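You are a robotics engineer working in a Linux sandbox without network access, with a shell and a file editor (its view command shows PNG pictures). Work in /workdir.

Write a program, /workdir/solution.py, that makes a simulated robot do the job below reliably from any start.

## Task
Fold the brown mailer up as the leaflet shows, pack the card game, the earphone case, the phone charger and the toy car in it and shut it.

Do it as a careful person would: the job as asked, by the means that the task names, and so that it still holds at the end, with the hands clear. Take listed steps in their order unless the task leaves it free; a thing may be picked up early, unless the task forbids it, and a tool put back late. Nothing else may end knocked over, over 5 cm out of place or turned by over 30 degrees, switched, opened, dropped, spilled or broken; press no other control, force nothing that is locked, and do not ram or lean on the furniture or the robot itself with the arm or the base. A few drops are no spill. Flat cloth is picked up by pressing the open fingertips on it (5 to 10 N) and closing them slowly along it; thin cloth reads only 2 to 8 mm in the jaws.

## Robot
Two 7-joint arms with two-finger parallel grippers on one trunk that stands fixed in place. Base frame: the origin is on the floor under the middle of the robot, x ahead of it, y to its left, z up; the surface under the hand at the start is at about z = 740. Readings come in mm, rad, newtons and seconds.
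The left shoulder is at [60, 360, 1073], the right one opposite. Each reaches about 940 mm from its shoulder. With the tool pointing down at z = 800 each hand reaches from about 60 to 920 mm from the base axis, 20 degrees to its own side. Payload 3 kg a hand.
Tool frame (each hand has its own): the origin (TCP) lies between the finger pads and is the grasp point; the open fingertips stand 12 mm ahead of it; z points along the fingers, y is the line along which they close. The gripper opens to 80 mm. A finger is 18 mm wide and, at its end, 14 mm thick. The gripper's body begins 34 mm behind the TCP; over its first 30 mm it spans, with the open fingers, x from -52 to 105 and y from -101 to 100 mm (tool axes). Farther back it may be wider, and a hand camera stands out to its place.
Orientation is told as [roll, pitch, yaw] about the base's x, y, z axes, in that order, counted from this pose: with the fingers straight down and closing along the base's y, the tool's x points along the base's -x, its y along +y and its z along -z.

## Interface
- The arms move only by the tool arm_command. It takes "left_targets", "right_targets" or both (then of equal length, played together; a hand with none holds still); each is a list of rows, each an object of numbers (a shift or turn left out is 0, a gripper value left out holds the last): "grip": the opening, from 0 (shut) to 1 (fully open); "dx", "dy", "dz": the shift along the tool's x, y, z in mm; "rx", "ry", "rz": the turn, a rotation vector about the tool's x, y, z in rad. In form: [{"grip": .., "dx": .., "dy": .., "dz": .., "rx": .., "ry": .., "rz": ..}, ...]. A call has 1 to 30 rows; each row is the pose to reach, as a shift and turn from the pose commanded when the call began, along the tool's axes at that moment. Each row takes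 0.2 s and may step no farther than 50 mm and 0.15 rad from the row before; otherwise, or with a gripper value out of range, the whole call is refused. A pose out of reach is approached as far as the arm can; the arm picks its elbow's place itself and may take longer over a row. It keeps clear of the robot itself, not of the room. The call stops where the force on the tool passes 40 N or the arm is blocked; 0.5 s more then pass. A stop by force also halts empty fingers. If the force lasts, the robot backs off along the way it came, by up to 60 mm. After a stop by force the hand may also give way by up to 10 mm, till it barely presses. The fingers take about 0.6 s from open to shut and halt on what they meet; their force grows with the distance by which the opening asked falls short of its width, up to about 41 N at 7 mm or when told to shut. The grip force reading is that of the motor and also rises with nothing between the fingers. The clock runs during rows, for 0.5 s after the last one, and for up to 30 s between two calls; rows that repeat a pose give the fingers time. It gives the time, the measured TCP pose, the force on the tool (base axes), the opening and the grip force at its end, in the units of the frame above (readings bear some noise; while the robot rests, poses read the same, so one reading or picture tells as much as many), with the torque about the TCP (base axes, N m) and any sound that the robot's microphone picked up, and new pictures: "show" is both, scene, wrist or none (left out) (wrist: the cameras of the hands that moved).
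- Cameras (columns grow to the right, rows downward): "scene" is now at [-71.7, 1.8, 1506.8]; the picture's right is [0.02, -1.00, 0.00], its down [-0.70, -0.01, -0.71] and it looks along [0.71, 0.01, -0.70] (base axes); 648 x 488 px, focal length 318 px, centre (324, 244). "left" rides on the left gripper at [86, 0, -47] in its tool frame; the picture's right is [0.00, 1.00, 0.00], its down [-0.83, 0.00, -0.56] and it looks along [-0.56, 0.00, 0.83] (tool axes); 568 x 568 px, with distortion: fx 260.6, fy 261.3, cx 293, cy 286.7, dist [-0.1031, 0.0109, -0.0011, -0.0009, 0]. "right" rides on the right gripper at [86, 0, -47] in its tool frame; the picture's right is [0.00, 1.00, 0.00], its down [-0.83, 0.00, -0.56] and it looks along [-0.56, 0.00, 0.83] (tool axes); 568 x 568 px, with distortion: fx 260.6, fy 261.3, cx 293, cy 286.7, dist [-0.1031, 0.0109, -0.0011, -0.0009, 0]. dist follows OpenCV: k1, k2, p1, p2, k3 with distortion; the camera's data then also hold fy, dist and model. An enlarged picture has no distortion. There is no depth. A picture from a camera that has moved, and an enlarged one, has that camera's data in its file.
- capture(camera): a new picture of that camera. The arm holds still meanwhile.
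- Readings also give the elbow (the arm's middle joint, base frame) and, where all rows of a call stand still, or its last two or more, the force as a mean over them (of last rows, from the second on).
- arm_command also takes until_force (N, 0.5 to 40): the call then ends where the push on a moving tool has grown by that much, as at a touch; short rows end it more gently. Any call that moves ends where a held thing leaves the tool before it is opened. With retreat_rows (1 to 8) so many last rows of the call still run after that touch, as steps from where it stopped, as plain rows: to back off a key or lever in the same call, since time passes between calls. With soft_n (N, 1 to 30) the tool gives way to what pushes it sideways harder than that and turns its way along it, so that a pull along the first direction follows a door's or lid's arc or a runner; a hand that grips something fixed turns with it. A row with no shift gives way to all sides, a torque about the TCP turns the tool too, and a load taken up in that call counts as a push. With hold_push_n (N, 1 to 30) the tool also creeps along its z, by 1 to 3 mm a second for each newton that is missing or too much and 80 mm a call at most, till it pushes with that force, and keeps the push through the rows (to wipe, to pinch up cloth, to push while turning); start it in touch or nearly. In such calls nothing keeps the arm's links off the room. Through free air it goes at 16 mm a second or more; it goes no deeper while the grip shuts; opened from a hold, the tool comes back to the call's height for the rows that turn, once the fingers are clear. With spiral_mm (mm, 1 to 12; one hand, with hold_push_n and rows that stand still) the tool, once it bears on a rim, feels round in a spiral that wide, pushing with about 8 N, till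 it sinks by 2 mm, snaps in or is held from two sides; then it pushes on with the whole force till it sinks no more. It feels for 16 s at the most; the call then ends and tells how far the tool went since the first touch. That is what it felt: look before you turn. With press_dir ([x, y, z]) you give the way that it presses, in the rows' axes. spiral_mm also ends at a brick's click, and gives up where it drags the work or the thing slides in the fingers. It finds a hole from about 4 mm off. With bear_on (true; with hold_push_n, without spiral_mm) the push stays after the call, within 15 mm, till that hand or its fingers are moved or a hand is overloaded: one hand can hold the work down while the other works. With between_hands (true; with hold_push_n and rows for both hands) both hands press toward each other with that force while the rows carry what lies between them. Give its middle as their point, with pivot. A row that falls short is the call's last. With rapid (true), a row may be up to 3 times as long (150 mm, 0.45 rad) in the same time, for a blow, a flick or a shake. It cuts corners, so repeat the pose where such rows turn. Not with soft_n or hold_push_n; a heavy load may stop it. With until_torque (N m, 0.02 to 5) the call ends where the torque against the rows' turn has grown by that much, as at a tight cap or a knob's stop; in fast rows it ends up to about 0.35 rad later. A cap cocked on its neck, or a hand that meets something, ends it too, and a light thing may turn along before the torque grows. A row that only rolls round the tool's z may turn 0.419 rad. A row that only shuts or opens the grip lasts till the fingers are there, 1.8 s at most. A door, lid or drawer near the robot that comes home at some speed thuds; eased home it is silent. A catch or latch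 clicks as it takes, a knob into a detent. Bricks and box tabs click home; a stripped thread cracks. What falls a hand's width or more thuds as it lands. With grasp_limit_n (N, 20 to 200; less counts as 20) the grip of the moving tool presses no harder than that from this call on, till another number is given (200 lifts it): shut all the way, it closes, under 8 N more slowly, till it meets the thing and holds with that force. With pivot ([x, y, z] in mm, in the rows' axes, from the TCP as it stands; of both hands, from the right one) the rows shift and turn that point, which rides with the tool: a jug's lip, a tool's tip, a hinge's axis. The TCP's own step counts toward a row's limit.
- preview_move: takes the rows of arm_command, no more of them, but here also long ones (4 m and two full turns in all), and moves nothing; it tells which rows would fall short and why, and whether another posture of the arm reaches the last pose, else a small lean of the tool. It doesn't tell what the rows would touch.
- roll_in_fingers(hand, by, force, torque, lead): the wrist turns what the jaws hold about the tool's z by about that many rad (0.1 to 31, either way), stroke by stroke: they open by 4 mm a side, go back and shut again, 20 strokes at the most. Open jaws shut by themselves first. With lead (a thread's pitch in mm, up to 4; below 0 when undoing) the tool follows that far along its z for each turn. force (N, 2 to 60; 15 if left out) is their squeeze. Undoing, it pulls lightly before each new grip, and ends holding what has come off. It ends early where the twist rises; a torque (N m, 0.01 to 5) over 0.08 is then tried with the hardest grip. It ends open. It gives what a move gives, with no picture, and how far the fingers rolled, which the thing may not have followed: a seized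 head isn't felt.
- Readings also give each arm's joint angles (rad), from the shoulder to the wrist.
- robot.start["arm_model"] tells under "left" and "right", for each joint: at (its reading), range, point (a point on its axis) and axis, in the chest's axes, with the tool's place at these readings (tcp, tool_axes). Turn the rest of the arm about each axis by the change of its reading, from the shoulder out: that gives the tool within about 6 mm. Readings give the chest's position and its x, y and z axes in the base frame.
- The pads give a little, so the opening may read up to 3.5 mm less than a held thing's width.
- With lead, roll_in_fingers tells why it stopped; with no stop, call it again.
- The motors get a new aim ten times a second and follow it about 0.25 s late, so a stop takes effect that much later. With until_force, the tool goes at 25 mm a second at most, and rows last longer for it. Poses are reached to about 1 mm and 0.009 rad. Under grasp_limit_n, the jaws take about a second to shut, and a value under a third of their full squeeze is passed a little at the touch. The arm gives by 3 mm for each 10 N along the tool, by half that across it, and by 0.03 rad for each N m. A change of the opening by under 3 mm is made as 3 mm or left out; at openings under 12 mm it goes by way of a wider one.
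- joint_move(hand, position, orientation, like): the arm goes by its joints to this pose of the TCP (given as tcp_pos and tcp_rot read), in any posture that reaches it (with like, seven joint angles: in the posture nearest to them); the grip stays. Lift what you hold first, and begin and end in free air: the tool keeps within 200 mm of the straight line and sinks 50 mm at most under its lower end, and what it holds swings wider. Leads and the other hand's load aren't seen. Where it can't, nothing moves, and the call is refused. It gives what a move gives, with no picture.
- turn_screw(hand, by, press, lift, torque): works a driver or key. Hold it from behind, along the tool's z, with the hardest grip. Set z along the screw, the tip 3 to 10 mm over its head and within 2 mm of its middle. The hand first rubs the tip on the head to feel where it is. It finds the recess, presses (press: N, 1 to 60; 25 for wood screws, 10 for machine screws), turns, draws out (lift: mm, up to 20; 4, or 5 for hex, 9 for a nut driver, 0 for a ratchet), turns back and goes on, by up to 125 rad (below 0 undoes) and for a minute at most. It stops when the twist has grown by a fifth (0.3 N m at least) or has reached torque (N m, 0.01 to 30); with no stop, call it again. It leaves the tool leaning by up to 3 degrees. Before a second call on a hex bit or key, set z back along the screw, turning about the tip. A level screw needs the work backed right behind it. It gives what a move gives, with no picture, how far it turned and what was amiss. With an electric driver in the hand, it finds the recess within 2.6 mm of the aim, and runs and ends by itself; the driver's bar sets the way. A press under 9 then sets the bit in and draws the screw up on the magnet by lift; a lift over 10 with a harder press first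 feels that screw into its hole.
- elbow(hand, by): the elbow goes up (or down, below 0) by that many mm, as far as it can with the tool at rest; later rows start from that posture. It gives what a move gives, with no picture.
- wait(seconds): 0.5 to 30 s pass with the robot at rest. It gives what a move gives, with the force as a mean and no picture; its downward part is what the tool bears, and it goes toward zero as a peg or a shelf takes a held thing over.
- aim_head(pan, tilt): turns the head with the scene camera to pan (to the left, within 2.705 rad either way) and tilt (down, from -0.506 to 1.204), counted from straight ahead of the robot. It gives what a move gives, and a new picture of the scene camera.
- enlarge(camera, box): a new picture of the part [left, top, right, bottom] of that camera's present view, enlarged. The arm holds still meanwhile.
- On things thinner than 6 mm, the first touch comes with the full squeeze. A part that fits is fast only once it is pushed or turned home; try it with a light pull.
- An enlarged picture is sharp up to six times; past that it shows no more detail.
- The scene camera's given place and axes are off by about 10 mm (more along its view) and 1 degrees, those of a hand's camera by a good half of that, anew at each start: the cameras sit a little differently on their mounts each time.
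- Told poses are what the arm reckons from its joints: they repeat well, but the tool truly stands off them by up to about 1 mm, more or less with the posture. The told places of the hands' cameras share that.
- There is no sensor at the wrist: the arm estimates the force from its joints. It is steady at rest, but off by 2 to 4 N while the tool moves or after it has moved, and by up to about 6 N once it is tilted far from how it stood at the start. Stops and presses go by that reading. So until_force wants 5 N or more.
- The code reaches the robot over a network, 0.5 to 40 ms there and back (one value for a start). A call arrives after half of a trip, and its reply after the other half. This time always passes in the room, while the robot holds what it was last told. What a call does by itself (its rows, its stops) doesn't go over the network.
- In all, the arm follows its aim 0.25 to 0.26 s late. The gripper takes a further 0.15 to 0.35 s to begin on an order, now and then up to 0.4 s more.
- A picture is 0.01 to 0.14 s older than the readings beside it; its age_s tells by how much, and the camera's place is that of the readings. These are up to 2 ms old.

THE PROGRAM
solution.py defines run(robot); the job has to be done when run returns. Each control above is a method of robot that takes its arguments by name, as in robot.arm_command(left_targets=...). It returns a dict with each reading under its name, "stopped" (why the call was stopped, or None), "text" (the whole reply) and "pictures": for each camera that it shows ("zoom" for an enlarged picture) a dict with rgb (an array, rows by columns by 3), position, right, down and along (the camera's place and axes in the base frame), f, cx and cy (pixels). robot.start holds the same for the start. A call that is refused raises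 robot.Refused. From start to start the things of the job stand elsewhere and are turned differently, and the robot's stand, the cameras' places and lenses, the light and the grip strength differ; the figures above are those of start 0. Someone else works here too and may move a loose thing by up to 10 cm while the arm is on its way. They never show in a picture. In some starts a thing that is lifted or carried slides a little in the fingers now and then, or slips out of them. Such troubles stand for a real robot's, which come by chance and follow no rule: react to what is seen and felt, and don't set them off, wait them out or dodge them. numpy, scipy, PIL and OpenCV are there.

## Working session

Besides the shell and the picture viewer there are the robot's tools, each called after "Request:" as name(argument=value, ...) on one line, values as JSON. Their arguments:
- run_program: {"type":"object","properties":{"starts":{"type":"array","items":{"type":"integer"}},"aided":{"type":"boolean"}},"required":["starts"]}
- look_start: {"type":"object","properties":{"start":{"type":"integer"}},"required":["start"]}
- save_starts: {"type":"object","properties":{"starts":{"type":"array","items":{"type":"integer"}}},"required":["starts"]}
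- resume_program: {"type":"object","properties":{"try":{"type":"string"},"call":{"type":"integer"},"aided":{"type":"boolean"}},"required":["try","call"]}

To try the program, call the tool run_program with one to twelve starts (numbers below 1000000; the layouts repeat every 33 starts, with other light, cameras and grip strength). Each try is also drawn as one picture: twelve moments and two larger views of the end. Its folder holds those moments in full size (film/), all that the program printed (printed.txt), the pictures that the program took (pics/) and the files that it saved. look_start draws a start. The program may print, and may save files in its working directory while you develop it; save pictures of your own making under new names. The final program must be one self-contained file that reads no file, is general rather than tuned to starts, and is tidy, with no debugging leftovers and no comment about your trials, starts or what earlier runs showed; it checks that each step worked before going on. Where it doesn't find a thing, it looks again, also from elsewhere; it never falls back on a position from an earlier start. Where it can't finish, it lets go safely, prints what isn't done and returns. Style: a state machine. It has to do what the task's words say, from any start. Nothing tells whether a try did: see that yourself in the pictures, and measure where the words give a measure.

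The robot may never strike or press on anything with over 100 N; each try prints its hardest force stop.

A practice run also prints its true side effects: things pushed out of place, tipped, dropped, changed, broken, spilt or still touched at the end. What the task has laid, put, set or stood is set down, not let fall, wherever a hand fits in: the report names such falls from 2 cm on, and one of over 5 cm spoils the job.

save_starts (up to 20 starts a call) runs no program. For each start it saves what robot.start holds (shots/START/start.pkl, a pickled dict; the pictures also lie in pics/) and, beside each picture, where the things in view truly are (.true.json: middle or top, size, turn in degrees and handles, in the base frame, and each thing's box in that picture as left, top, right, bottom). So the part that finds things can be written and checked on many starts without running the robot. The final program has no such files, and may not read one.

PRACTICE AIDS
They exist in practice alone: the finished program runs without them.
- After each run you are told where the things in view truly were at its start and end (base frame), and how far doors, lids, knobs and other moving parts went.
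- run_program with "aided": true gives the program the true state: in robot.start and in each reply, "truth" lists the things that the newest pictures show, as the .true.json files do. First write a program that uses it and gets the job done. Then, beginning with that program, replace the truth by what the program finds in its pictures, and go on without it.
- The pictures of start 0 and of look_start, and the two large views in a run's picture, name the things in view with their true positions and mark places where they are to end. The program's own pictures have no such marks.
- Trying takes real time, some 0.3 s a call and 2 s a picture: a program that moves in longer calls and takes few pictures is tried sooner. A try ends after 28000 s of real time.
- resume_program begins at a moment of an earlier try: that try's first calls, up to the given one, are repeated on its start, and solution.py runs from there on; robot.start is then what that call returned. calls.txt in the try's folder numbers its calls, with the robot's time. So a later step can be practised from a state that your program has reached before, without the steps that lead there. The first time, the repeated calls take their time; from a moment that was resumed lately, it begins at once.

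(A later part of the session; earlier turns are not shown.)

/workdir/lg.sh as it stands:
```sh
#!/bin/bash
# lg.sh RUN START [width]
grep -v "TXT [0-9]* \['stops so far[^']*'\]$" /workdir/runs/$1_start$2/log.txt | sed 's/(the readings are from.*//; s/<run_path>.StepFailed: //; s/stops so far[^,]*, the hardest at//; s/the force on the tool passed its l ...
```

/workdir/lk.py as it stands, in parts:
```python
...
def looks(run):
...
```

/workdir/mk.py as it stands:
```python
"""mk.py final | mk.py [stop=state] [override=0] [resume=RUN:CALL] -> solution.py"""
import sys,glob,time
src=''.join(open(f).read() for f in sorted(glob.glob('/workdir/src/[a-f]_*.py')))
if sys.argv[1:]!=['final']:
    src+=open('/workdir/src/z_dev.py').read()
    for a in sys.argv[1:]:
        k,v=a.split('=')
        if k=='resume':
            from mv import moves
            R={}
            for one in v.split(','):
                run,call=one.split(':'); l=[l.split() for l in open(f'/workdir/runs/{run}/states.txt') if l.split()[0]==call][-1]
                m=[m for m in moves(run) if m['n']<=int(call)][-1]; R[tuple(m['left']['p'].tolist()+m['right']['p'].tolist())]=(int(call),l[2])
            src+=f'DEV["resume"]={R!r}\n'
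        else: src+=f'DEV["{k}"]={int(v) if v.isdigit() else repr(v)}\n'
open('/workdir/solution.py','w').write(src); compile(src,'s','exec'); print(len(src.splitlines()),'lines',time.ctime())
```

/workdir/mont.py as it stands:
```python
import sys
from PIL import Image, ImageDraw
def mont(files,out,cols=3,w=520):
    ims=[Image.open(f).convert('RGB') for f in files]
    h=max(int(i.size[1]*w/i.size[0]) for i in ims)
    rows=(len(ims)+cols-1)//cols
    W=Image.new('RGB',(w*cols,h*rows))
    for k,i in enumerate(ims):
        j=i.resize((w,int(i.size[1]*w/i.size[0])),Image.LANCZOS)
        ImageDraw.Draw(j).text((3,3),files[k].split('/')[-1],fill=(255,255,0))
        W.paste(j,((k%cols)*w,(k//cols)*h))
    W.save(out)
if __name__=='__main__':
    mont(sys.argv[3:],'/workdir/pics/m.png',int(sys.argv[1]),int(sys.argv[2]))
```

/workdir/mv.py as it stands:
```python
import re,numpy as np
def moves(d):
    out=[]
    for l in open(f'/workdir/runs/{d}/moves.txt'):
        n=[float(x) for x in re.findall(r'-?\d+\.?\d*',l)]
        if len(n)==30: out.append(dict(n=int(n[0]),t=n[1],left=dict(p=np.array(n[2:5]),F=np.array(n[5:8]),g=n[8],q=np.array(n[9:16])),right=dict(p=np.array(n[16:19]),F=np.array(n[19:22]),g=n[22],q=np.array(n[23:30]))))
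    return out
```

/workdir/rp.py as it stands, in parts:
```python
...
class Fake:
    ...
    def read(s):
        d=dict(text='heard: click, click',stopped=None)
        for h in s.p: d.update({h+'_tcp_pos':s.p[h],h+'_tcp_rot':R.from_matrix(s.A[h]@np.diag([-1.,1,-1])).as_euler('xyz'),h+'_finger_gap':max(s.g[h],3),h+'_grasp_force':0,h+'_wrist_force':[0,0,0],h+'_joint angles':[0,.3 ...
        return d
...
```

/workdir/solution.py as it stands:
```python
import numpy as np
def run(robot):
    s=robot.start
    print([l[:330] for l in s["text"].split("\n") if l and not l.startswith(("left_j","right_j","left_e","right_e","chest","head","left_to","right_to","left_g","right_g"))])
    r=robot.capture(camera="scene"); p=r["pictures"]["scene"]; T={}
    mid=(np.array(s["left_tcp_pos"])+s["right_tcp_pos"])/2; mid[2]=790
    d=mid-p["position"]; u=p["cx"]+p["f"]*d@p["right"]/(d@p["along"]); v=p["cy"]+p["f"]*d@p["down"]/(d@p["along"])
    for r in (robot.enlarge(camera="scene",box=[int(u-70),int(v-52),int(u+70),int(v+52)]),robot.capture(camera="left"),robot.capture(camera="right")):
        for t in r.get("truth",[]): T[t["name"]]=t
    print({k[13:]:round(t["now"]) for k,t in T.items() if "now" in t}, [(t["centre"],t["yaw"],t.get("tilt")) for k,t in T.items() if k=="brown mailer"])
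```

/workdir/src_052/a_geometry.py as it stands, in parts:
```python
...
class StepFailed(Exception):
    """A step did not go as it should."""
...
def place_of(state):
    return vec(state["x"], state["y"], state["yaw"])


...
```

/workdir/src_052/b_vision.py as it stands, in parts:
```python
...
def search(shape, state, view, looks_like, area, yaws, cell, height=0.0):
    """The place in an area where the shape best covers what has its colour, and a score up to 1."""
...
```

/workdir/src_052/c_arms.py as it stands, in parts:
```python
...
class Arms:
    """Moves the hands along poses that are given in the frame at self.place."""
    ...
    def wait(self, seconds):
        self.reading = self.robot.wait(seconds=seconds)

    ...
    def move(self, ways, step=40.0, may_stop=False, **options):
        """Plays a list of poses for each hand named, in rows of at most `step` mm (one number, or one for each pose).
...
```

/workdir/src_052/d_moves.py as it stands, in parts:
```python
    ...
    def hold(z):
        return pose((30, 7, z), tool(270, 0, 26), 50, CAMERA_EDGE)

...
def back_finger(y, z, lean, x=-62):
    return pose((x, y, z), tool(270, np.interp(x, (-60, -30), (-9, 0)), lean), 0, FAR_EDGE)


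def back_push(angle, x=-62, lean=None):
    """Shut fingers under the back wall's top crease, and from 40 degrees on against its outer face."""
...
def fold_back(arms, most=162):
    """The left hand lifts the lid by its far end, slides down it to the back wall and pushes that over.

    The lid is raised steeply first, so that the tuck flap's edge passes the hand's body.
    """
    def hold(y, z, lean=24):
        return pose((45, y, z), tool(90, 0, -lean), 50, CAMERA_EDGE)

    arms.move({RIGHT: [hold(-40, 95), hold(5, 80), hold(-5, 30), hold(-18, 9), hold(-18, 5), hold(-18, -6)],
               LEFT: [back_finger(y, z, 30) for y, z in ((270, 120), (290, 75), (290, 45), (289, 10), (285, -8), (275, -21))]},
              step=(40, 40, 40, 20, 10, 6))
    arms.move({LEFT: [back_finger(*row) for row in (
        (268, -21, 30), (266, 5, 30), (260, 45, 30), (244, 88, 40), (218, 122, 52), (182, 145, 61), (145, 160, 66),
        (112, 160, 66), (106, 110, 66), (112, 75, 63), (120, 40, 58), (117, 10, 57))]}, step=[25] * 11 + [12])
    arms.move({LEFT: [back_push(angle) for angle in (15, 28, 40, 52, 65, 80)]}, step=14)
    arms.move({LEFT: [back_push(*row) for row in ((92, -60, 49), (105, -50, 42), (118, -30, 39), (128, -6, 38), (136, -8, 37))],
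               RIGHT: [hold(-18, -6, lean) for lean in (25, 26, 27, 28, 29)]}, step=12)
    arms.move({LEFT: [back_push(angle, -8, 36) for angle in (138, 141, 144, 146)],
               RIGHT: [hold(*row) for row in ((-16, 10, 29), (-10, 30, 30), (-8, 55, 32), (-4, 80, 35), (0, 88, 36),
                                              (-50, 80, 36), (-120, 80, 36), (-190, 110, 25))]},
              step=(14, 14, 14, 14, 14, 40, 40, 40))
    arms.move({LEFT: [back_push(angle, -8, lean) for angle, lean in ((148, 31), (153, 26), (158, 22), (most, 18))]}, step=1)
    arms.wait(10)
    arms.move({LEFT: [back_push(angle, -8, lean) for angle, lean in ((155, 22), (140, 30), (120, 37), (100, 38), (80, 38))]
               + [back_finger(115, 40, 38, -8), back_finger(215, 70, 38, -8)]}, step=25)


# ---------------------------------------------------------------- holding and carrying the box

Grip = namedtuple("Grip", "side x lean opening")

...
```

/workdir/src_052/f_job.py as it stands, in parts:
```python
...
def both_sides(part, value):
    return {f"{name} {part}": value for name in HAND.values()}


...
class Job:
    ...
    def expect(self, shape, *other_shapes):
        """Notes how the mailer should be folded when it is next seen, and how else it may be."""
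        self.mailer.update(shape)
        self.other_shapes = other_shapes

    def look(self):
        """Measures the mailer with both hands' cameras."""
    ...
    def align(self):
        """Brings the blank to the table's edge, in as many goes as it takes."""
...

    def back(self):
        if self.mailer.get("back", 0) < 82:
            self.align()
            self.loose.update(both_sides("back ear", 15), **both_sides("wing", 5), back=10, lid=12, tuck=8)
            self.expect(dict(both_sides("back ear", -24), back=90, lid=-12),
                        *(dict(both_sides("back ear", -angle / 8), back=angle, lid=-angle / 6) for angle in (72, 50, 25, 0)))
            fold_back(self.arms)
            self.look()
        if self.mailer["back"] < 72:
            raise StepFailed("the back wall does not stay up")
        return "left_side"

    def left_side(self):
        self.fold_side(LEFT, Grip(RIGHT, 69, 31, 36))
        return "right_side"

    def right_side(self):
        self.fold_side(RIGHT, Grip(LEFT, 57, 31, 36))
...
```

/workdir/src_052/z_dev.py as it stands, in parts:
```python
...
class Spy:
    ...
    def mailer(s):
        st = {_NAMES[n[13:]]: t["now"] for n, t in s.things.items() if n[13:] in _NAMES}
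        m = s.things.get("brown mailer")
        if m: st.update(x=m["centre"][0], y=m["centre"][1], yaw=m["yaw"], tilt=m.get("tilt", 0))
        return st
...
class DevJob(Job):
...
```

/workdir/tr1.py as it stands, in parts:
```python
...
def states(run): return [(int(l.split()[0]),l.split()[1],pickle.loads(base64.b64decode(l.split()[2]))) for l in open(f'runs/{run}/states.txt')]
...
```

```bash
cd /workdir; (OMP_NUM_THREADS=1 timeout 250 python -W ignore rp.py 052_start116 pack > /tmp/rp116.txt 2>&1 &) ; OMP_NUM_THREADS=1 timeout 250 python -W ignore rp.py 053_start114 right_side | tail -4 | cut -c1-150; sleep 15; tail -12 /tmp/rp116.txt | cut -c1-150; python mont.py 3 520 runs/056_start114/pics/*zoom.png $(ls runs/056_start114/pics/*left.png | tail -1) $(ls runs/056_start114/pics/*right.png | tail -1)
```

```text
  look 061_right.png True [477.1 126.    6.2] {'front': 85, 'back': 86, 'lid': -17}
  station [565. 190. -95.] tray [ 597.1 -168.8  175.5]
  look 074_right.png True [566.3 192.4 -94.6] {'front': 83, 'back': 80, 'lid': -13}
  look 106_right.png True [568.8 192.  -94.7] {'front': 90, 'back': 84, 'lid': -13}
  look 045_right.png True [470.9 153.1  -0.8] {'front': 85}
align edge [434.  -0.] tray [ 732.8 -179.2    9.8]
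  station [465.7 150.    2.5] tray [ 732.8 -179.2    9.8]
  look 058_right.png True [465.8 151.1   2.5] {'front': 84}
  look 075_right.png True [471.5 141.    5.1] {'front': 87, 'back': 86, 'lid': -16}
  station [564.2 100.  -95. ] tray [ 732.8 -179.2    9.8]
  look 087_right.png True [564.7 102.5 -94.7] {'front': 84, 'back': 84, 'lid': -17}
  look 114_right.png True [564.7 102.6 -94.5] {'front': 91, 'back': 89, 'lid': -18}
  station [564.2 230.  -85. ] tray [ 732.8 -179.2    9.8]
  look 125_right.png True [564.2 230.2 -84.4] {'front': 91, 'back': 88, 'lid': -17}
  look 153_right.png False [564.2 230.2 -84.4] {'front': 90, 'back': 90, 'lid': -17}
  look 158_right.png True [559.4 295.2 -84.5] {'front': 91, 'back': 89, 'lid': -19}
```

View /workdir/pics/m.png

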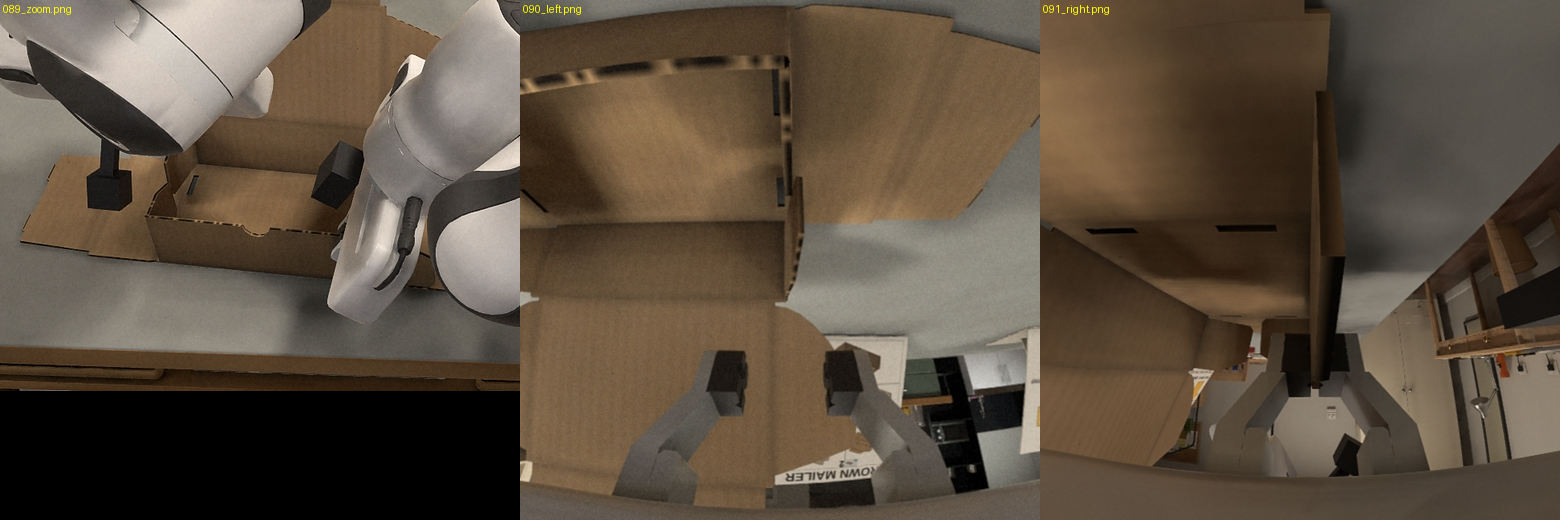

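```bash
cd /workdir; cat > bk.py <<'E'
import glob,re,pickle,base64,numpy as np
rows=[]
for d in sorted(glob.glob('runs/04[2-9]_*')+glob.glob('runs/054_*')):
    try: L=open(d+'/log.txt').read(); K=[pickle.loads(base64.b64decode(l)) for l in open(d+'/looks.txt')]
    except Exception as e: continue
    m=re.search(r'LEFT_SIDE +#(\d+)',L)
    if not m: continue
    i=[k[0] for k in K].index(int(m.group(1)))
    if i+2>=len(K) or i<1: continue
    a,b,c,e=K[i-1:i+3]
    try:
        S=[l.split() for l in open(d+'/states.txt')]
        rows.append((b[4]['back'] if b[4].get('back',0)>5 else c[4]['back'],c[4]['back'],c[1]['back'],np.hypot(b[4]['x']-a[4]['x'],b[4]['y']-a[4]['y']),c[4]['lid'],d[5:],c[0], re.search(r'look #%d .*ERR(.*)'%c[0],L).group(1)[-30:]))
    except Exception as ex: print(d,ex)
for r in sorted(rows,key=lambda r:r[1])[::2]: print('true %.1f %.1f edge-look %.1f slid %.0f lid %.0f'%r[:5],r[5],r[7])
print(len(rows))
E
python bk.py; grep -n "def measure" -A48 src/f_job.py
```

```text
true 84.2 84.2 edge-look 86.4 slid 20 lid -14 049_start7  0.6 -1.0 0.2 
true 85.2 85.2 edge-look 85.7 slid 17 lid -16 049_start39  -0.6 0.2 0.1 
true 85.5 85.5 edge-look 86.2 slid 17 lid -16 049_start46  -0.1 -0.9 -0.5 
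true 86.0 86.0 edge-look 85.4 slid 14 lid -17 054_start135  0.6 -0.0 0.2 
true 86.2 86.2 edge-look 86.0 slid 13 lid -17 049_start44  1.0 0.1 -0.4 back=-4
true 86.3 86.3 edge-look 88.1 slid 19 lid -9 043_start7  1.3 0.1 -0.4 
true 86.6 86.6 edge-look 89.4 slid 13 lid -9 042_start0  0.7 0.4 0.1 
true 86.7 86.7 edge-look 88.6 slid 16 lid -9 043_start42  0.3 0.8 0.2 
true 87.0 87.0 edge-look 87.4 slid 14 lid -13 045_start36  0.5 -0.5 0.0 
true 87.2 87.2 edge-look 88.8 slid 15 lid -8 043_start40  0.1 -0.2 -0.2 
true 87.4 87.4 edge-look 87.4 slid 14 lid -15 049_start33  0.4 -0.3 0.0 
true 87.5 87.5 edge-look 89.3 slid 14 lid -7 042_start6  0.9 0.9 -0.1 
true 87.6 87.6 edge-look 87.9 slid 14 lid -12 043_start49  0.5 0.6 0.3 
true 87.9 87.9 edge-look 89.6 slid 11 lid -13 045_start40  -0.5 -0.1 0.7 
true 88.1 88.1 edge-look 85.1 slid 15 lid -9 043_start17  0.5 -0.3 0.0 back=-4
true 88.3 88.3 edge-look 88.2 slid 12 lid -13 042_start14  -0.1 0.5 -0.4 
true 88.4 88.4 edge-look 87.5 slid 11 lid -14 042_start11  0.5 1.4 0.5 
true 88.5 88.5 edge-look 88.2 slid 9 lid -13 042_start10  0.9 0.9 0.0 
true 88.5 88.5 edge-look 87.6 slid 10 lid -16 043_start19  -0.2 -0.4 -0.1 
true 88.6 88.6 edge-look 87.7 slid 14 lid -18 054_start114  1.0 -0.6 0.1 
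true 89.1 89.1 edge-look 89.8 slid 11 lid -9 045_start37  0.6 0.2 0.1 
true 90.0 90.0 edge-look 89.1 slid 12 lid -15 042_start4  0.5 0.8 0.1 
44
124:    def measure(self, views):
125-        """Fits the mailer to the views. Another shape or place than the expected one has to fit clearly better."""
126-        def best_of(guesses):
127-            first, *others = [fit(MAILER, guess, views, dict(self.loose, x=15, y=15, yaw=6)) for guess in guesses]
128-            return max([first] + [other for other in others if other.share > first.share + 0.04], key=lambda result: result.share)
129-
130-        guesses = [dict(self.mailer, **shape) for shape in ({}, *self.other_shapes)]
131-        best = best_of(guesses)
132-        enough = 0.6 if "left wall" in self.mailer else 0.42
133-        if best.share < enough + 0.15:
134-            area, yaws = around(place_of(self.mailer), 130), self.mailer["yaw"] + np.arange(-40, 41, 4)
135-            best = best_of([best.state] + [put_at(guess, search(MAILER, guess, view, is_brown, area, yaws, 4)[0])
136-                                           for guess in guesses for view in views])
137-        if best.share < enough or max(best.spread["x"], best.spread["y"]) > 3:
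138-            return False
139-        self.mailer, self.other_shapes = best.state, ()
140-        self.arms.place = place_of(best.state)
141-        if self.mailer.get("tuck", 0) > 40 and (angle := lid_angle(self.mailer, views)):
142-            self.mailer.update(lid=angle, tuck=90 if angle > 80 else 55)
143-        return True
144-
145-    def view_over(self, side, point):
146-        frame = vec(*point[:2], 0)
147-        self.go({side: from_frame(within_reach(side, pose((-30, 0, 235), tool(), 80), frame), frame)}, LOOK_HEIGHT)
148-        return self.view(HAND[side])
149-
150-    def find_tray(self, view):
151-        """Finds the tray with the head's camera, which looks about if need be, and makes sure of it with the right hand's."""
152-        area = (self.edge[0] + 90, 950, -520, self.middle()[1] - 200)
153-        for out, next_pan in ((380, -0.2), (450, 0.1), (450, -0.5)):
154-            place, score = search(TRAY, {}, view, is_brown, area, range(0, 180, 4), 4, 12)
155-            if score > 0.4:
156-                view = self.view_over(RIGHT, place)
157-                place, _ = search(TRAY, {}, view, is_brown, around(place, 100), range(0, 180, 4), 3, 12)
158-                result = fit(TRAY, put_at({}, place), [view], dict(x=15, y=15, yaw=6))
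159-                if result.share > 0.6 and any(spot(item, view, around(place, 90)) for item in ITEMS):
160-                    return place_of(result.state)
161-            self.go({RIGHT: self.lookout(RIGHT, (540, -150), out)})
162-            view = self.head_view(next_pan)
163-        raise StepFailed("the tray is not to be seen")
164-
165-    def find_blank(self):
166-        """Finds the blank roughly with the head's camera, which looks about if need be."""
167-        view = self.view("scene")
168-        for enough, next_pan in ((0.62, 0.3), (0.5, -0.2), (0.5, 0.7), (0.45, 0.1), (0.4, 0.3)):
169-            view.balance((560, 900, -250, 600))
170-            place, score = search(MAILER, {}, view, is_brown, TABLE_AREA, range(0, 360, 6), 5)
171-            if score > enough:
172-                return place
```

```bash
cd /workdir && python - <<'E'
from ed import *
s=open('src/d_moves.py').read()
a=s.index("    arms.move({LEFT: [back_push(angle) for angle in (15, 28, 40, 52, 65, 80)]}, step=14)")
b=s.index("\n\n# ---------------------------------------------------------------- holding and carrying the box")
s=s[:a]+'''    upright = {LEFT: [back_push(angle) for angle in (15, 28, 40, 52, 65, 80)]}
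    over = {LEFT: [back_push(*row) for row in ((92, -60, 49), (105, -50, 42), (118, -30, 39), (128, -6, 38), (136, -8, 37))],
            RIGHT: [hold(-18, -6, lean) for lean in (25, 26, 27, 28, 29)]}
    way_out = [hold(*row) for row in ((-16, 10, 29), (-10, 30, 30), (-8, 55, 32), (-4, 80, 35), (0, 88, 36),
                                      (-50, 80, 36), (-120, 80, 36), (-190, 110, 25))]
    steps_out, clear = [14] * 5 + [40] * 3, back_finger(215, 70, 38, -8)
    if arms.move(upright, step=14, may_stop=True) or arms.move(over, step=12, may_stop=True):
        arms.move({LEFT: [clear], RIGHT: way_out}, steps_out)
        raise StepFailed("the blank is no longer held down")
    arms.move({LEFT: [back_push(angle, -8, 36) for angle in (138, 141, 144, 146)], RIGHT: way_out}, steps_out)
    arms.move({LEFT: [back_push(angle, -8, lean) for angle, lean in ((148, 31), (153, 26), (158, 22), (most, 18))]}, step=1)
    arms.wait(10)
    arms.move({LEFT: [back_push(angle, -8, lean) for angle, lean in ((155, 22), (140, 30), (120, 37), (100, 38), (80, 38))]
               + [back_finger(115, 40, 38, -8), clear]}, step=25)
'''+s[b:]
open('src/d_moves.py','w').write(s)
s=open('src/f_job.py').read()
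a=s.index("    def back(self):"); b=s.index("    def left_side(self):")
s=s[:a]+'''    def back(self):
        """The sides close only on an upright wall. It is bent again if the blank dodged the finger by sliding."""
        for _ in range(3):
            self.align()
            before = place_of(self.mailer)
            self.loose.update(both_sides("back ear", 15), **both_sides("wing", 5), back=10, lid=12, tuck=8)
            self.expect(dict(both_sides("back ear", -24), back=90, lid=-12),
                        *(dict(both_sides("back ear", -angle / 8), back=angle, lid=-angle / 6) for angle in (72, 50, 25, 0)))
            fold_back(self.arms)
            self.look()
            if self.mailer["back"] < 76:
                raise StepFailed("the back wall does not stay up")
            if np.linalg.norm(place_of(self.mailer)[:2] - before[:2]) < 20:
                break
        return "left_side"

'''+s[b:]
open('src/f_job.py','w').write(s)
E
grep -n "class Rehearsal" -A28 src/*.py | cut -d- -f3- | cut -c1-140
python mk.py resume=054_start114:56 as=back stop=pack && cat >> solution.py <<'E'
_back = DevJob.back
def _b(s):
    if not hasattr(_b, "done"): _b.done = 1; s.look()
    return _back(s)
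DevJob.back = _b
E
```

```text
src/e_plan.py:10:class Rehearsal:
    """Stands in for the arms and notes the poses of some steps without moving anything."""

    def __init__(self, *steps):
        self.poses = {side: [] for side in HAND}
        for step, *arguments in steps:
            step(self, *arguments)

    def move(self, ways, **_):
        for side, way in ways.items():
            self.poses[side] += way

    def here(self, side, gap=None):
        return opened(self.poses[side][-1], gap)

    def wait(self, seconds):
        pass


def overreach(side, poses, places):
    """For each place of the frame, by how much the farthest pose lies beyond the arm's easy reach."""
    places = np.asarray(places, float).reshape(-1, 3)
    c, s = cos_sin(places[:, 2])
    x, y = (SHOULDER[side][:2] - places[:, :2]).T
    shoulders = np.stack([c * x + s * y, c * y - s * x, np.full(len(c), SHOULDER[side][2])], 1)
    wrists, fingers = np.array([(drawn_back(p, 210).position, p.axes[:, 2]) for p in poses]).swapaxes(0, 1)
    offsets = shoulders[:, None] - wrists
    along = (offsets * fingers).sum(-1)
    aside = np.sqrt(np.maximum((offsets ** 2).sum(-1) - along ** 2, 0))
1857 lines Sun Jan  3 23:02:15 2027
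```

Request:
resume_program(try="053_start114", call=47, aided=true)

```text
start 114: the program ran to its end; ended at 99 s after 6 calls; force stops 0; side effects: none; picture: runs/057_start114/film.png
truly, at the start (base frame, mm): brown mailer middle [569.0, 243.0, 741.0], turned -57.0 degrees; card game middle [640.0, -118.0, 753.0], turned -10.0 degrees; brown mailer inside top [572.0, 245.0, 743.0], turned -57.0 degrees; earphone case middle [561.0, -114.0, 755.0], turned 81.0 degrees; phone charger middle [549.0, -209.0, 755.0], turned 75.0 degrees; toy car middle [632.0, -220.0, 754.0], turned 91.0 degrees; lost property tray middle [596.0, -167.0, 748.0], turned -5.0 degrees; brown mailer back wall middle [641.0, 290.0, 741.0], turned to -0.0 degrees (shut 90.0, open 0.0); brown mailer left back ear middle [577.0, 385.0, 741.0], turned to 0.0 degrees (shut 90.0, open 0.0); brown mailer lid middle [711.0, 335.0, 741.0], turned to -0.0 degrees (shut 90.0, open 0.0); brown mailer left outer wall middle [502.0, 346.0, 741.0], turned to -0.0 degrees (shut 90.0, open 0.0); brown mailer left lid wing middle [656.0, 422.0, 741.0], turned to 0.0 degrees (shut 90.0, open 0.0); brown mailer left wall top middle [485.0, 373.0, 741.0], turned to 0.0 degrees (shut 90.0, open 0.0); brown mailer right back ear middle [702.0, 193.0, 741.0], turned to 0.0 degrees (shut 90.0, open 0.0); brown mailer left inner wall middle [467.0, 400.0, 741.0], turned to 0.0 degrees (shut 90.0, open 0.0); brown mailer front wall middle [497.0, 197.0, 741.0], turned to 0.0 degrees (shut 90.0, open 0.0)
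truly, at the end (base frame, mm): brown mailer middle [476.0, 127.0, 742.0], turned 6.0 degrees; card game middle [640.0, -118.0, 753.0], turned -10.0 degrees; brown mailer inside top [476.0, 131.0, 743.0], turned 6.0 degrees; earphone case middle [561.0, -114.0, 755.0], turned 81.0 degrees; phone charger middle [549.0, -209.0, 755.0], turned 75.0 degrees; toy car middle [632.0, -220.0, 754.0], turned 91.0 degrees; brown mailer tuck flap middle [465.0, 236.0, 926.0], turned to 0.1 degrees (shut 90.0, open 0.0); brown mailer right lid wing middle [570.0, 220.0, 852.0], turned to 0.1 degrees (shut 90.0, open 0.0); brown mailer lid middle [468.0, 209.0, 851.0], turned to -11.7 degrees (shut 90.0, open 0.0); brown mailer front wall middle [482.0, 67.0, 770.0], turned to 82.0 degrees (shut 90.0, open 0.0); brown mailer left lid wing middle [365.0, 199.0, 852.0], turned to 0.4 degrees (shut 90.0, open 0.0); brown mailer right front ear middle [597.0, 79.0, 769.0], turned to -0.7 degrees (shut 90.0, open 0.0); brown mailer right back ear middle [584.0, 199.0, 769.0], turned to -1.0 degrees (shut 90.0, open 0.0); brown mailer back wall middle [470.0, 187.0, 770.0], turned to 82.2 degrees (shut 90.0, open 0.0); brown mailer left front ear middle [368.0, 55.0, 769.0], turned to -0.7 degrees (shut 90.0, open 0.0); brown mailer right outer wall middle [598.0, 140.0, 742.0], turned to -0.0 degrees (shut 90.0, open 0.0)
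truly, parts that move: brown mailer back wall turns from 90 (shut) to 0 (open) degrees: -0 at the start, -0 to 143.1 on the way, 82.2 at the end; brown mailer left back ear turns from 90 (shut) to 0 (open) degrees: 0 at the start, -14.7 to 0 on the way, -14.7 at the end; brown mailer lid turns from 90 (shut) to 0 (open) degrees: -0 at the start, -12.2 to 3.3 on the way, -11.7 at the end; brown mailer left outer wall turns from 90 (shut) to 0 (open) degrees: -0 at the start, -0.8 to -0 on the way, -0.8 at the end; brown mailer left lid wing turns from 90 (shut) to 0 (open) degrees: 0 at the start, 0 to 0.4 on the way, 0.4 at the end; brown mailer left wall top turns from 90 (shut) to 0 (open) degrees: 0 at the start, 0 to 0 on the way, -0 at the end; brown mailer right back ear turns from 90 (shut) to 0 (open) degrees: 0 at the start, -14.7 to 0.1 on the way, -1 at the end; brown mailer left inner wall turns from 90 (shut) to 0 (open) degrees: 0 at the start, 0 to 0 on the way, -0 at the end
^^
  File "solution.py", line 1424, in edge_station
    poses = Rehearsal((fold_front,), (fold_back,)).poses
            ~~~~~~~~~^^^^^^^^^^^^^^^^^^^^^^^^^^^^^
  File "solution.py", line 1074, in __init__
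    step(self, *arguments)
    ~~~~^^^^^^^^^^^^^^^^^^
  File "solution.py", line 690, in fold_back
    arms.move({LEFT: [back_push(angle, -8, 36) for angle in (138, 141, 144, 146)], RIGHT: way_out}, steps_out)
    ~~~~~~~~~^^^^^^^^^^^^^^^^^^^^^^^^^^^^^^^^^^^^^^^^^^^^^^^^^^^^^^^^^^^^^^^^^^^^^^^^^^^^^^^^^^^^^^^^^^^^^^^^^
TypeError: Rehearsal.move() takes 2 positional arguments but 3 were given
```

```bash
cd /workdir && sed -i 's/way_out}, steps_out)/way_out}, step=steps_out)/' src/d_moves.py solution.py && grep -c "step=steps_out" src/d_moves.py solution.py
```

```text
src/d_moves.py:2
solution.py:2
```

Request:
resume_program(try="053_start114", call=47, aided=true)

```text
start 114: the program ran to its end; ended at 305 s after 100 calls; force stops 0; side effects: none; picture: runs/058_start114/film.png
truly, at the start (base frame, mm): brown mailer middle [569.0, 243.0, 741.0], turned -57.0 degrees; card game middle [640.0, -118.0, 753.0], turned -10.0 degrees; brown mailer inside top [572.0, 245.0, 743.0], turned -57.0 degrees; earphone case middle [561.0, -114.0, 755.0], turned 81.0 degrees; phone charger middle [549.0, -209.0, 755.0], turned 75.0 degrees; toy car middle [632.0, -220.0, 754.0], turned 91.0 degrees; lost property tray middle [596.0, -167.0, 748.0], turned -5.0 degrees; brown mailer back wall middle [641.0, 290.0, 741.0], turned to -0.0 degrees (shut 90.0, open 0.0); brown mailer left back ear middle [577.0, 385.0, 741.0], turned to 0.0 degrees (shut 90.0, open 0.0); brown mailer lid middle [711.0, 335.0, 741.0], turned to -0.0 degrees (shut 90.0, open 0.0); brown mailer left outer wall middle [502.0, 346.0, 741.0], turned to -0.0 degrees (shut 90.0, open 0.0); brown mailer left lid wing middle [656.0, 422.0, 741.0], turned to 0.0 degrees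 (shut 90.0, open 0.0); brown mailer left wall top middle [485.0, 373.0, 741.0], turned to 0.0 degrees (shut 90.0, open 0.0); brown mailer right back ear middle [702.0, 193.0, 741.0], turned to 0.0 degrees (shut 90.0, open 0.0); brown mailer left inner wall middle [467.0, 400.0, 741.0], turned to 0.0 degrees (shut 90.0, open 0.0); brown mailer front wall middle [497.0, 197.0, 741.0], turned to 0.0 degrees (shut 90.0, open 0.0)
truly, at the end (base frame, mm): brown mailer middle [547.0, 321.0, 741.0], turned -86.0 degrees; card game middle [640.0, -118.0, 753.0], turned -10.0 degrees; brown mailer inside top [551.0, 321.0, 743.0], turned -86.0 degrees; earphone case middle [561.0, -114.0, 755.0], turned 81.0 degrees; phone charger middle [549.0, -209.0, 755.0], turned 75.0 degrees; toy car middle [632.0, -220.0, 754.0], turned 91.0 degrees; brown mailer left lid wing middle [616.0, 430.0, 852.0], turned to 0.9 degrees (shut 90.0, open 0.0); brown mailer right lid wing middle [633.0, 224.0, 851.0], turned to -0.4 degrees (shut 90.0, open 0.0); brown mailer tuck flap middle [653.0, 329.0, 925.0], turned to -0.3 degrees (shut 90.0, open 0.0); brown mailer right wall top middle [554.0, 231.0, 800.0], turned to 81.6 degrees (shut 90.0, open 0.0); brown mailer left wall top middle [540.0, 411.0, 800.0], turned to 83.1 degrees (shut 90.0, open 0.0); brown mailer lid middle [624.0, 327.0, 851.0], turned to -20.6 degrees (shut 90.0, open 0.0); brown mailer right outer wall middle [554.0, 228.0, 771.0], turned to 89.6 degrees (shut 90.0, open 0.0); brown mailer right inner wall middle [554.0, 235.0, 772.0], turned to 97.6 degrees (shut 90.0, open 0.0); brown mailer left outer wall middle [540.0, 414.0, 771.0], turned to 89.6 degrees (shut 90.0, open 0.0); brown mailer left inner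 wall middle [540.0, 407.0, 772.0], turned to 96.1 degrees (shut 90.0, open 0.0)
truly, parts that move: brown mailer back wall turns from 90 (shut) to 0 (open) degrees: -0 at the start, -0 to 155.4 on the way, 89.1 at the end; brown mailer left back ear turns from 90 (shut) to 0 (open) degrees: 0 at the start, -56.1 to 172 on the way, 89.5 at the end; brown mailer lid turns from 90 (shut) to 0 (open) degrees: -0 at the start, -26.5 to -0 on the way, -20.6 at the end; brown mailer left outer wall turns from 90 (shut) to 0 (open) degrees: -0 at the start, -0.8 to 90.4 on the way, 89.6 at the end; brown mailer left lid wing turns from 90 (shut) to 0 (open) degrees: 0 at the start, 0 to 0.9 on the way, 0.9 at the end; brown mailer left wall top turns from 90 (shut) to 0 (open) degrees: 0 at the start, 0 to 84.6 on the way, 83.1 at the end; brown mailer right back ear turns from 90 (shut) to 0 (open) degrees: 0 at the start, -56.1 to 172 on the way, 89.5 at the end; brown mailer left inner wall turns from 90 (shut) to 0 (open) degrees: 0 at the start, 0 to 107 on the way, 96.1 at the end
halted
```

```bash
cd /workdir && bash lg.sh 058 114 180; python - <<'E'
from mv import *
for m in moves('058_start114')[7:20]: print(m['n'],m['left']['F'],m['right']['F'])
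E
```

```text
    look #62 t99 ok 0.62 cpu0.1 back=82 front=82 lid=-12 x=476 y=127 yaw=6 | ERR 1.0 -1.0 0.2 back=4 Lfrea=-5 lid=-7 Rbaea=-5
BACK  #62 t99
ALIGN  #62 t99 edge [433.   0.] tray [ 596.9 -168.7  175.5]
    station [466. 150.   2.] tray [ 596.9 -168.7  175.5]
    look #73 t120 ok 0.59 cpu0.1 back=78 front=82 lid=-12 x=465 y=152 | ERR 0.9 -0.9 0.1 front=4 Lfrea=-5 lid=-5
    look #88 t160 ok 0.62 cpu0.4 front=82 lid=-18 Rbaea=-29 x=468 y=143 yaw=4 | ERR 0.5 -0.8 0.1 front=4
LEFT_SIDE  #88 t160
    station [565. 190. -95.] tray [ 596.9 -168.7  175.5]
    look #99 t181 ok 0.95 cpu0.1 front=82 Lbaea=-29 lid=-18 Rbaea=-29 x=564 y=190 yaw=-95 | ERR 0.6 -0.9 0.4 
    leave_ear #109 t208 g30/3 lid=-19 Rbaea=-29 x=562 y=190 yaw=-94
      TXT 113 ['heard: click, click']
    latch_side #114 t225 g30/3 back=88 lid=-19 Rbaea=-29 x=562 y=190 yaw=-94
    look #123 t236 ok 0.95 cpu0.1 back=88 lid=-19 Rbaea=-26 x=562 y=190 yaw=-94 | ERR 1.2 -0.9 -0.1 
RIGHT_SIDE  #123 t236
    station [545. 320. -85.] tray [ 596.9 -168.7  175.5]
    look #134 t253 ok 0.97 cpu0.1 back=88 lid=-19 Rbaea=-26 x=547 y=321 yaw=-85 | ERR 0.9 -1.1 0.1 
    leave_ear #144 t280 g3/30 back=88 lid=-21 x=546 y=321 yaw=-86
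      TXT 148 ['heard: click, click']
    latch_side #149 t297 g3/30 back=88 lid=-21 x=547 y=321 yaw=-86
    look #156 t305 ok 0.99 cpu0.1 back=88 lid=-21 x=547 y=321 yaw=-86 | ERR 1.3 -0.7 0.6 
PACK  #156 t305
68 [-1.  2.  2.] [-1.  2. -2.]
69 [0. 2. 2.] [-0.  2.  2.]
70 [0. 2. 2.] [-0.  2.  2.]
74 [1. 2. 2.] [-6. -1. 18.]
75 [0. 0. 2.] [-6. -1. 19.]
76 [0. 2. 1.] [-5. -0. 17.]
77 [-4.  8.  8.] [-3. -3. 17.]
78 [-0.  2. 11.] [-2.  1.  1.]
79 [-2.  7. 28.] [-2.  1.  1.]
80 [ 2. -1. 13.] [-2.  1.  1.]
81 [-1. -0.  2.] [-1.  1.  2.]
82 [-1.  2.  1.] [-1.  1.  1.]
83 [1. 0. 0.] [-1.  1.  0.]
```

```bash
cd /workdir; grep -c . runs/054_start107/states.txt; python mk.py resume=054_start107:43 as=back stop=right_side && cat >> solution.py <<'E'
_mv, _count = Arms.move, [0]
def _move(s, ways, step=40.0, may_stop=False, **o):
    _count[0] += 1
    if _count[0] <= 4: return int(_count[0] == 4)
    return _mv(s, ways, step, may_stop, **o)
Arms.move = _move
E
```

```text
9
1857 lines Sun Jan  3 23:15:12 2027
```

Request:
resume_program(try="053_start107", call=41, aided=true)

```text
start 107: the program ran to its end; ended at 222 s after 70 calls; force stops 2, the hardest at 40 N; side effects: none; picture: runs/059_start107/film.png
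truly, at the start (base frame, mm): brown mailer middle [651.0, 183.0, 741.0], turned 38.0 degrees; card game middle [668.0, -205.0, 753.0], turned -136.0 degrees; brown mailer inside top [648.0, 186.0, 743.0], turned 38.0 degrees; earphone case middle [719.0, -143.0, 755.0], turned -45.0 degrees; phone charger middle [649.0, -77.0, 755.0], turned -51.0 degrees; toy car middle [591.0, -137.0, 754.0], turned -35.0 degrees; lost property tray middle [655.0, -140.0, 748.0], turned -131.0 degrees; brown mailer left back ear middle [508.0, 180.0, 741.0], turned to 0.0 degrees (shut 90.0, open 0.0); brown mailer left lid wing middle [465.0, 255.0, 741.0], turned to 0.0 degrees (shut 90.0, open 0.0); brown mailer back wall middle [598.0, 251.0, 741.0], turned to -0.0 degrees (shut 90.0, open 0.0); brown mailer lid middle [547.0, 318.0, 741.0], turned to -0.0 degrees (shut 90.0, open 0.0); brown mailer left outer wall middle [553.0, 108.0, 741.0], turned to -0.0 degrees (shut 90.0, open 0.0); brown mailer left wall top middle [528.0, 89.0, 741.0], turned to 0.0 degrees (shut 90.0, open 0.0); brown mailer left inner wall middle [503.0, 69.0, 741.0], turned to 0.0 degrees (shut 90.0, open 0.0); brown mailer tuck flap middle [498.0, 381.0, 741.0], turned to -0.0 degrees (shut 90.0, open 0.0); brown mailer right lid wing middle [629.0, 381.0, 741.0], turned to 0.0 degrees (shut 90.0, open 0.0)
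truly, at the end (base frame, mm): brown mailer middle [561.0, 190.0, 741.0], turned -100.0 degrees; card game middle [668.0, -205.0, 753.0], turned -136.0 degrees; brown mailer inside top [565.0, 189.0, 743.0], turned -100.0 degrees; earphone case middle [719.0, -143.0, 755.0], turned -45.0 degrees; phone charger middle [649.0, -77.0, 755.0], turned -51.0 degrees; toy car middle [591.0, -137.0, 754.0], turned -35.0 degrees; brown mailer right lid wing middle [617.0, 76.0, 853.0], turned to 0.1 degrees (shut 90.0, open 0.0); brown mailer tuck flap middle [658.0, 173.0, 929.0], turned to -1.1 degrees (shut 90.0, open 0.0); brown mailer left lid wing middle [652.0, 279.0, 853.0], turned to 1.4 degrees (shut 90.0, open 0.0); brown mailer left wall top middle [577.0, 279.0, 800.0], turned to 83.9 degrees (shut 90.0, open 0.0); brown mailer lid middle [635.0, 177.0, 852.0], turned to -15.0 degrees (shut 90.0, open 0.0); brown mailer left outer wall middle [577.0, 282.0, 771.0], turned to 89.5 degrees (shut 90.0, open 0.0); brown mailer right back ear middle [603.0, 67.0, 769.0], turned to -10.6 degrees (shut 90.0, open 0.0); brown mailer left inner wall middle [576.0, 275.0, 772.0], turned to 95.4 degrees (shut 90.0, open 0.0); brown mailer left back ear middle [609.0, 273.0, 770.0], turned to 89.5 degrees (shut 90.0, open 0.0); brown mailer right front ear middle [486.0, 87.0, 769.0], turned to -0.6 degrees (shut 90.0, open 0.0)
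truly, parts that move: brown mailer left back ear turns from 90 (shut) to 0 (open) degrees: 0 at the start, -27.8 to 169.1 on the way, 89.5 at the end; brown mailer left lid wing turns from 90 (shut) to 0 (open) degrees: 0 at the start, 0 to 1.4 on the way, 1.4 at the end; brown mailer back wall turns from 90 (shut) to 0 (open) degrees: -0 at the start, -0 to 148.1 on the way, 88 at the end; brown mailer lid turns from 90 (shut) to 0 (open) degrees: -0 at the start, -15.5 to 1.5 on the way, -15 at the end; brown mailer left outer wall turns from 90 (shut) to 0 (open) degrees: -0 at the start, -1.8 to 90.2 on the way, 89.5 at the end; brown mailer left wall top turns from 90 (shut) to 0 (open) degrees: 0 at the start, 0 to 84.3 on the way, 83.9 at the end; brown mailer left inner wall turns from 90 (shut) to 0 (open) degrees: 0 at the start, 0 to 110.7 on the way, 95.4 at the end; brown mailer tuck flap turns from 90 (shut) to 0 (open) degrees: -0 at the start, -1.1 to -0 on the way, -1.1 at the end
Trouble with folding the back wall: the blank is no longer held down
halted
```

```bash
cd /workdir && bash lg.sh 059 107 180
```

```text
BACK  #43 t72
ALIGN  #43 t72 edge [479.   -0.2] tray [ 654.9 -140.7   48.5]
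    FAILED the blank is no longer held down
    failed #46 t78 g0/50 back=50 front=83 x=522 y=109 yaw=8
    look #53 t86 ok 0.55 cpu2.0 back=50 front=83 x=522 y=109 yaw=8 | ERR 0.2 -0.3 0.4 lid=-7
BACK  #53 t86
ALIGN  #53 t86 edge [479.   -0.2] tray [ 654.9 -140.7   48.5]
    station [511.6 150.    2.2] tray [ 654.9 -140.7   48.5]
    look #64 t108 ok 0.55 cpu0.5 back=48 front=83 x=512 y=150 | ERR 0.8 0.5 0.1 Lbaea=-6 Rbaea=-4
    look #77 t146 ok 0.64 cpu0.4 back=85 front=83 Lbaea=-13 lid=-15 Rbaea=-13 x=521 y=136 yaw=7 | ERR 0.8 -0.0 -0.6 Lbaea=-10
LEFT_SIDE  #77 t146
    station [ 560.4  190.  -100. ] tray [ 654.9 -140.7   48.5]
      TXT 80 ['stopped in row 9 (right hand):  at 40 N']
    look #89 t167 ok 0.82 cpu0.1 back=85 front=83 Lbaea=-13 lid=-15 Rbaea=-13 x=561 y=190 yaw=-100 | ERR 0.6 0.6 0.2 back=-4
    leave_ear #99 t194 g30/3 back=85 lid=-15 Rbaea=-13 x=561 y=191 yaw=-100
      TXT 103 ['heard: click, click']
    latch_side #104 t211 g30/3 back=88 lid=-15 Rbaea=-13 x=561 y=190 yaw=-100
    look #113 t222 ok 0.84 cpu0.1 back=88 lid=-15 Rbaea=-11 x=561 y=190 yaw=-100 | ERR 1.2 0.3 -0.0 
RIGHT_SIDE  #113 t222
```

```bash
cd /workdir && python mk.py final && cp solution.py solution_060.py && rm -rf src_060 && cp -r src src_060; awk '{ if (length>m) m=length } END {print m}' solution.py
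```

```text
1733 lines Sun Jan  3 23:21:17 2027
134
```

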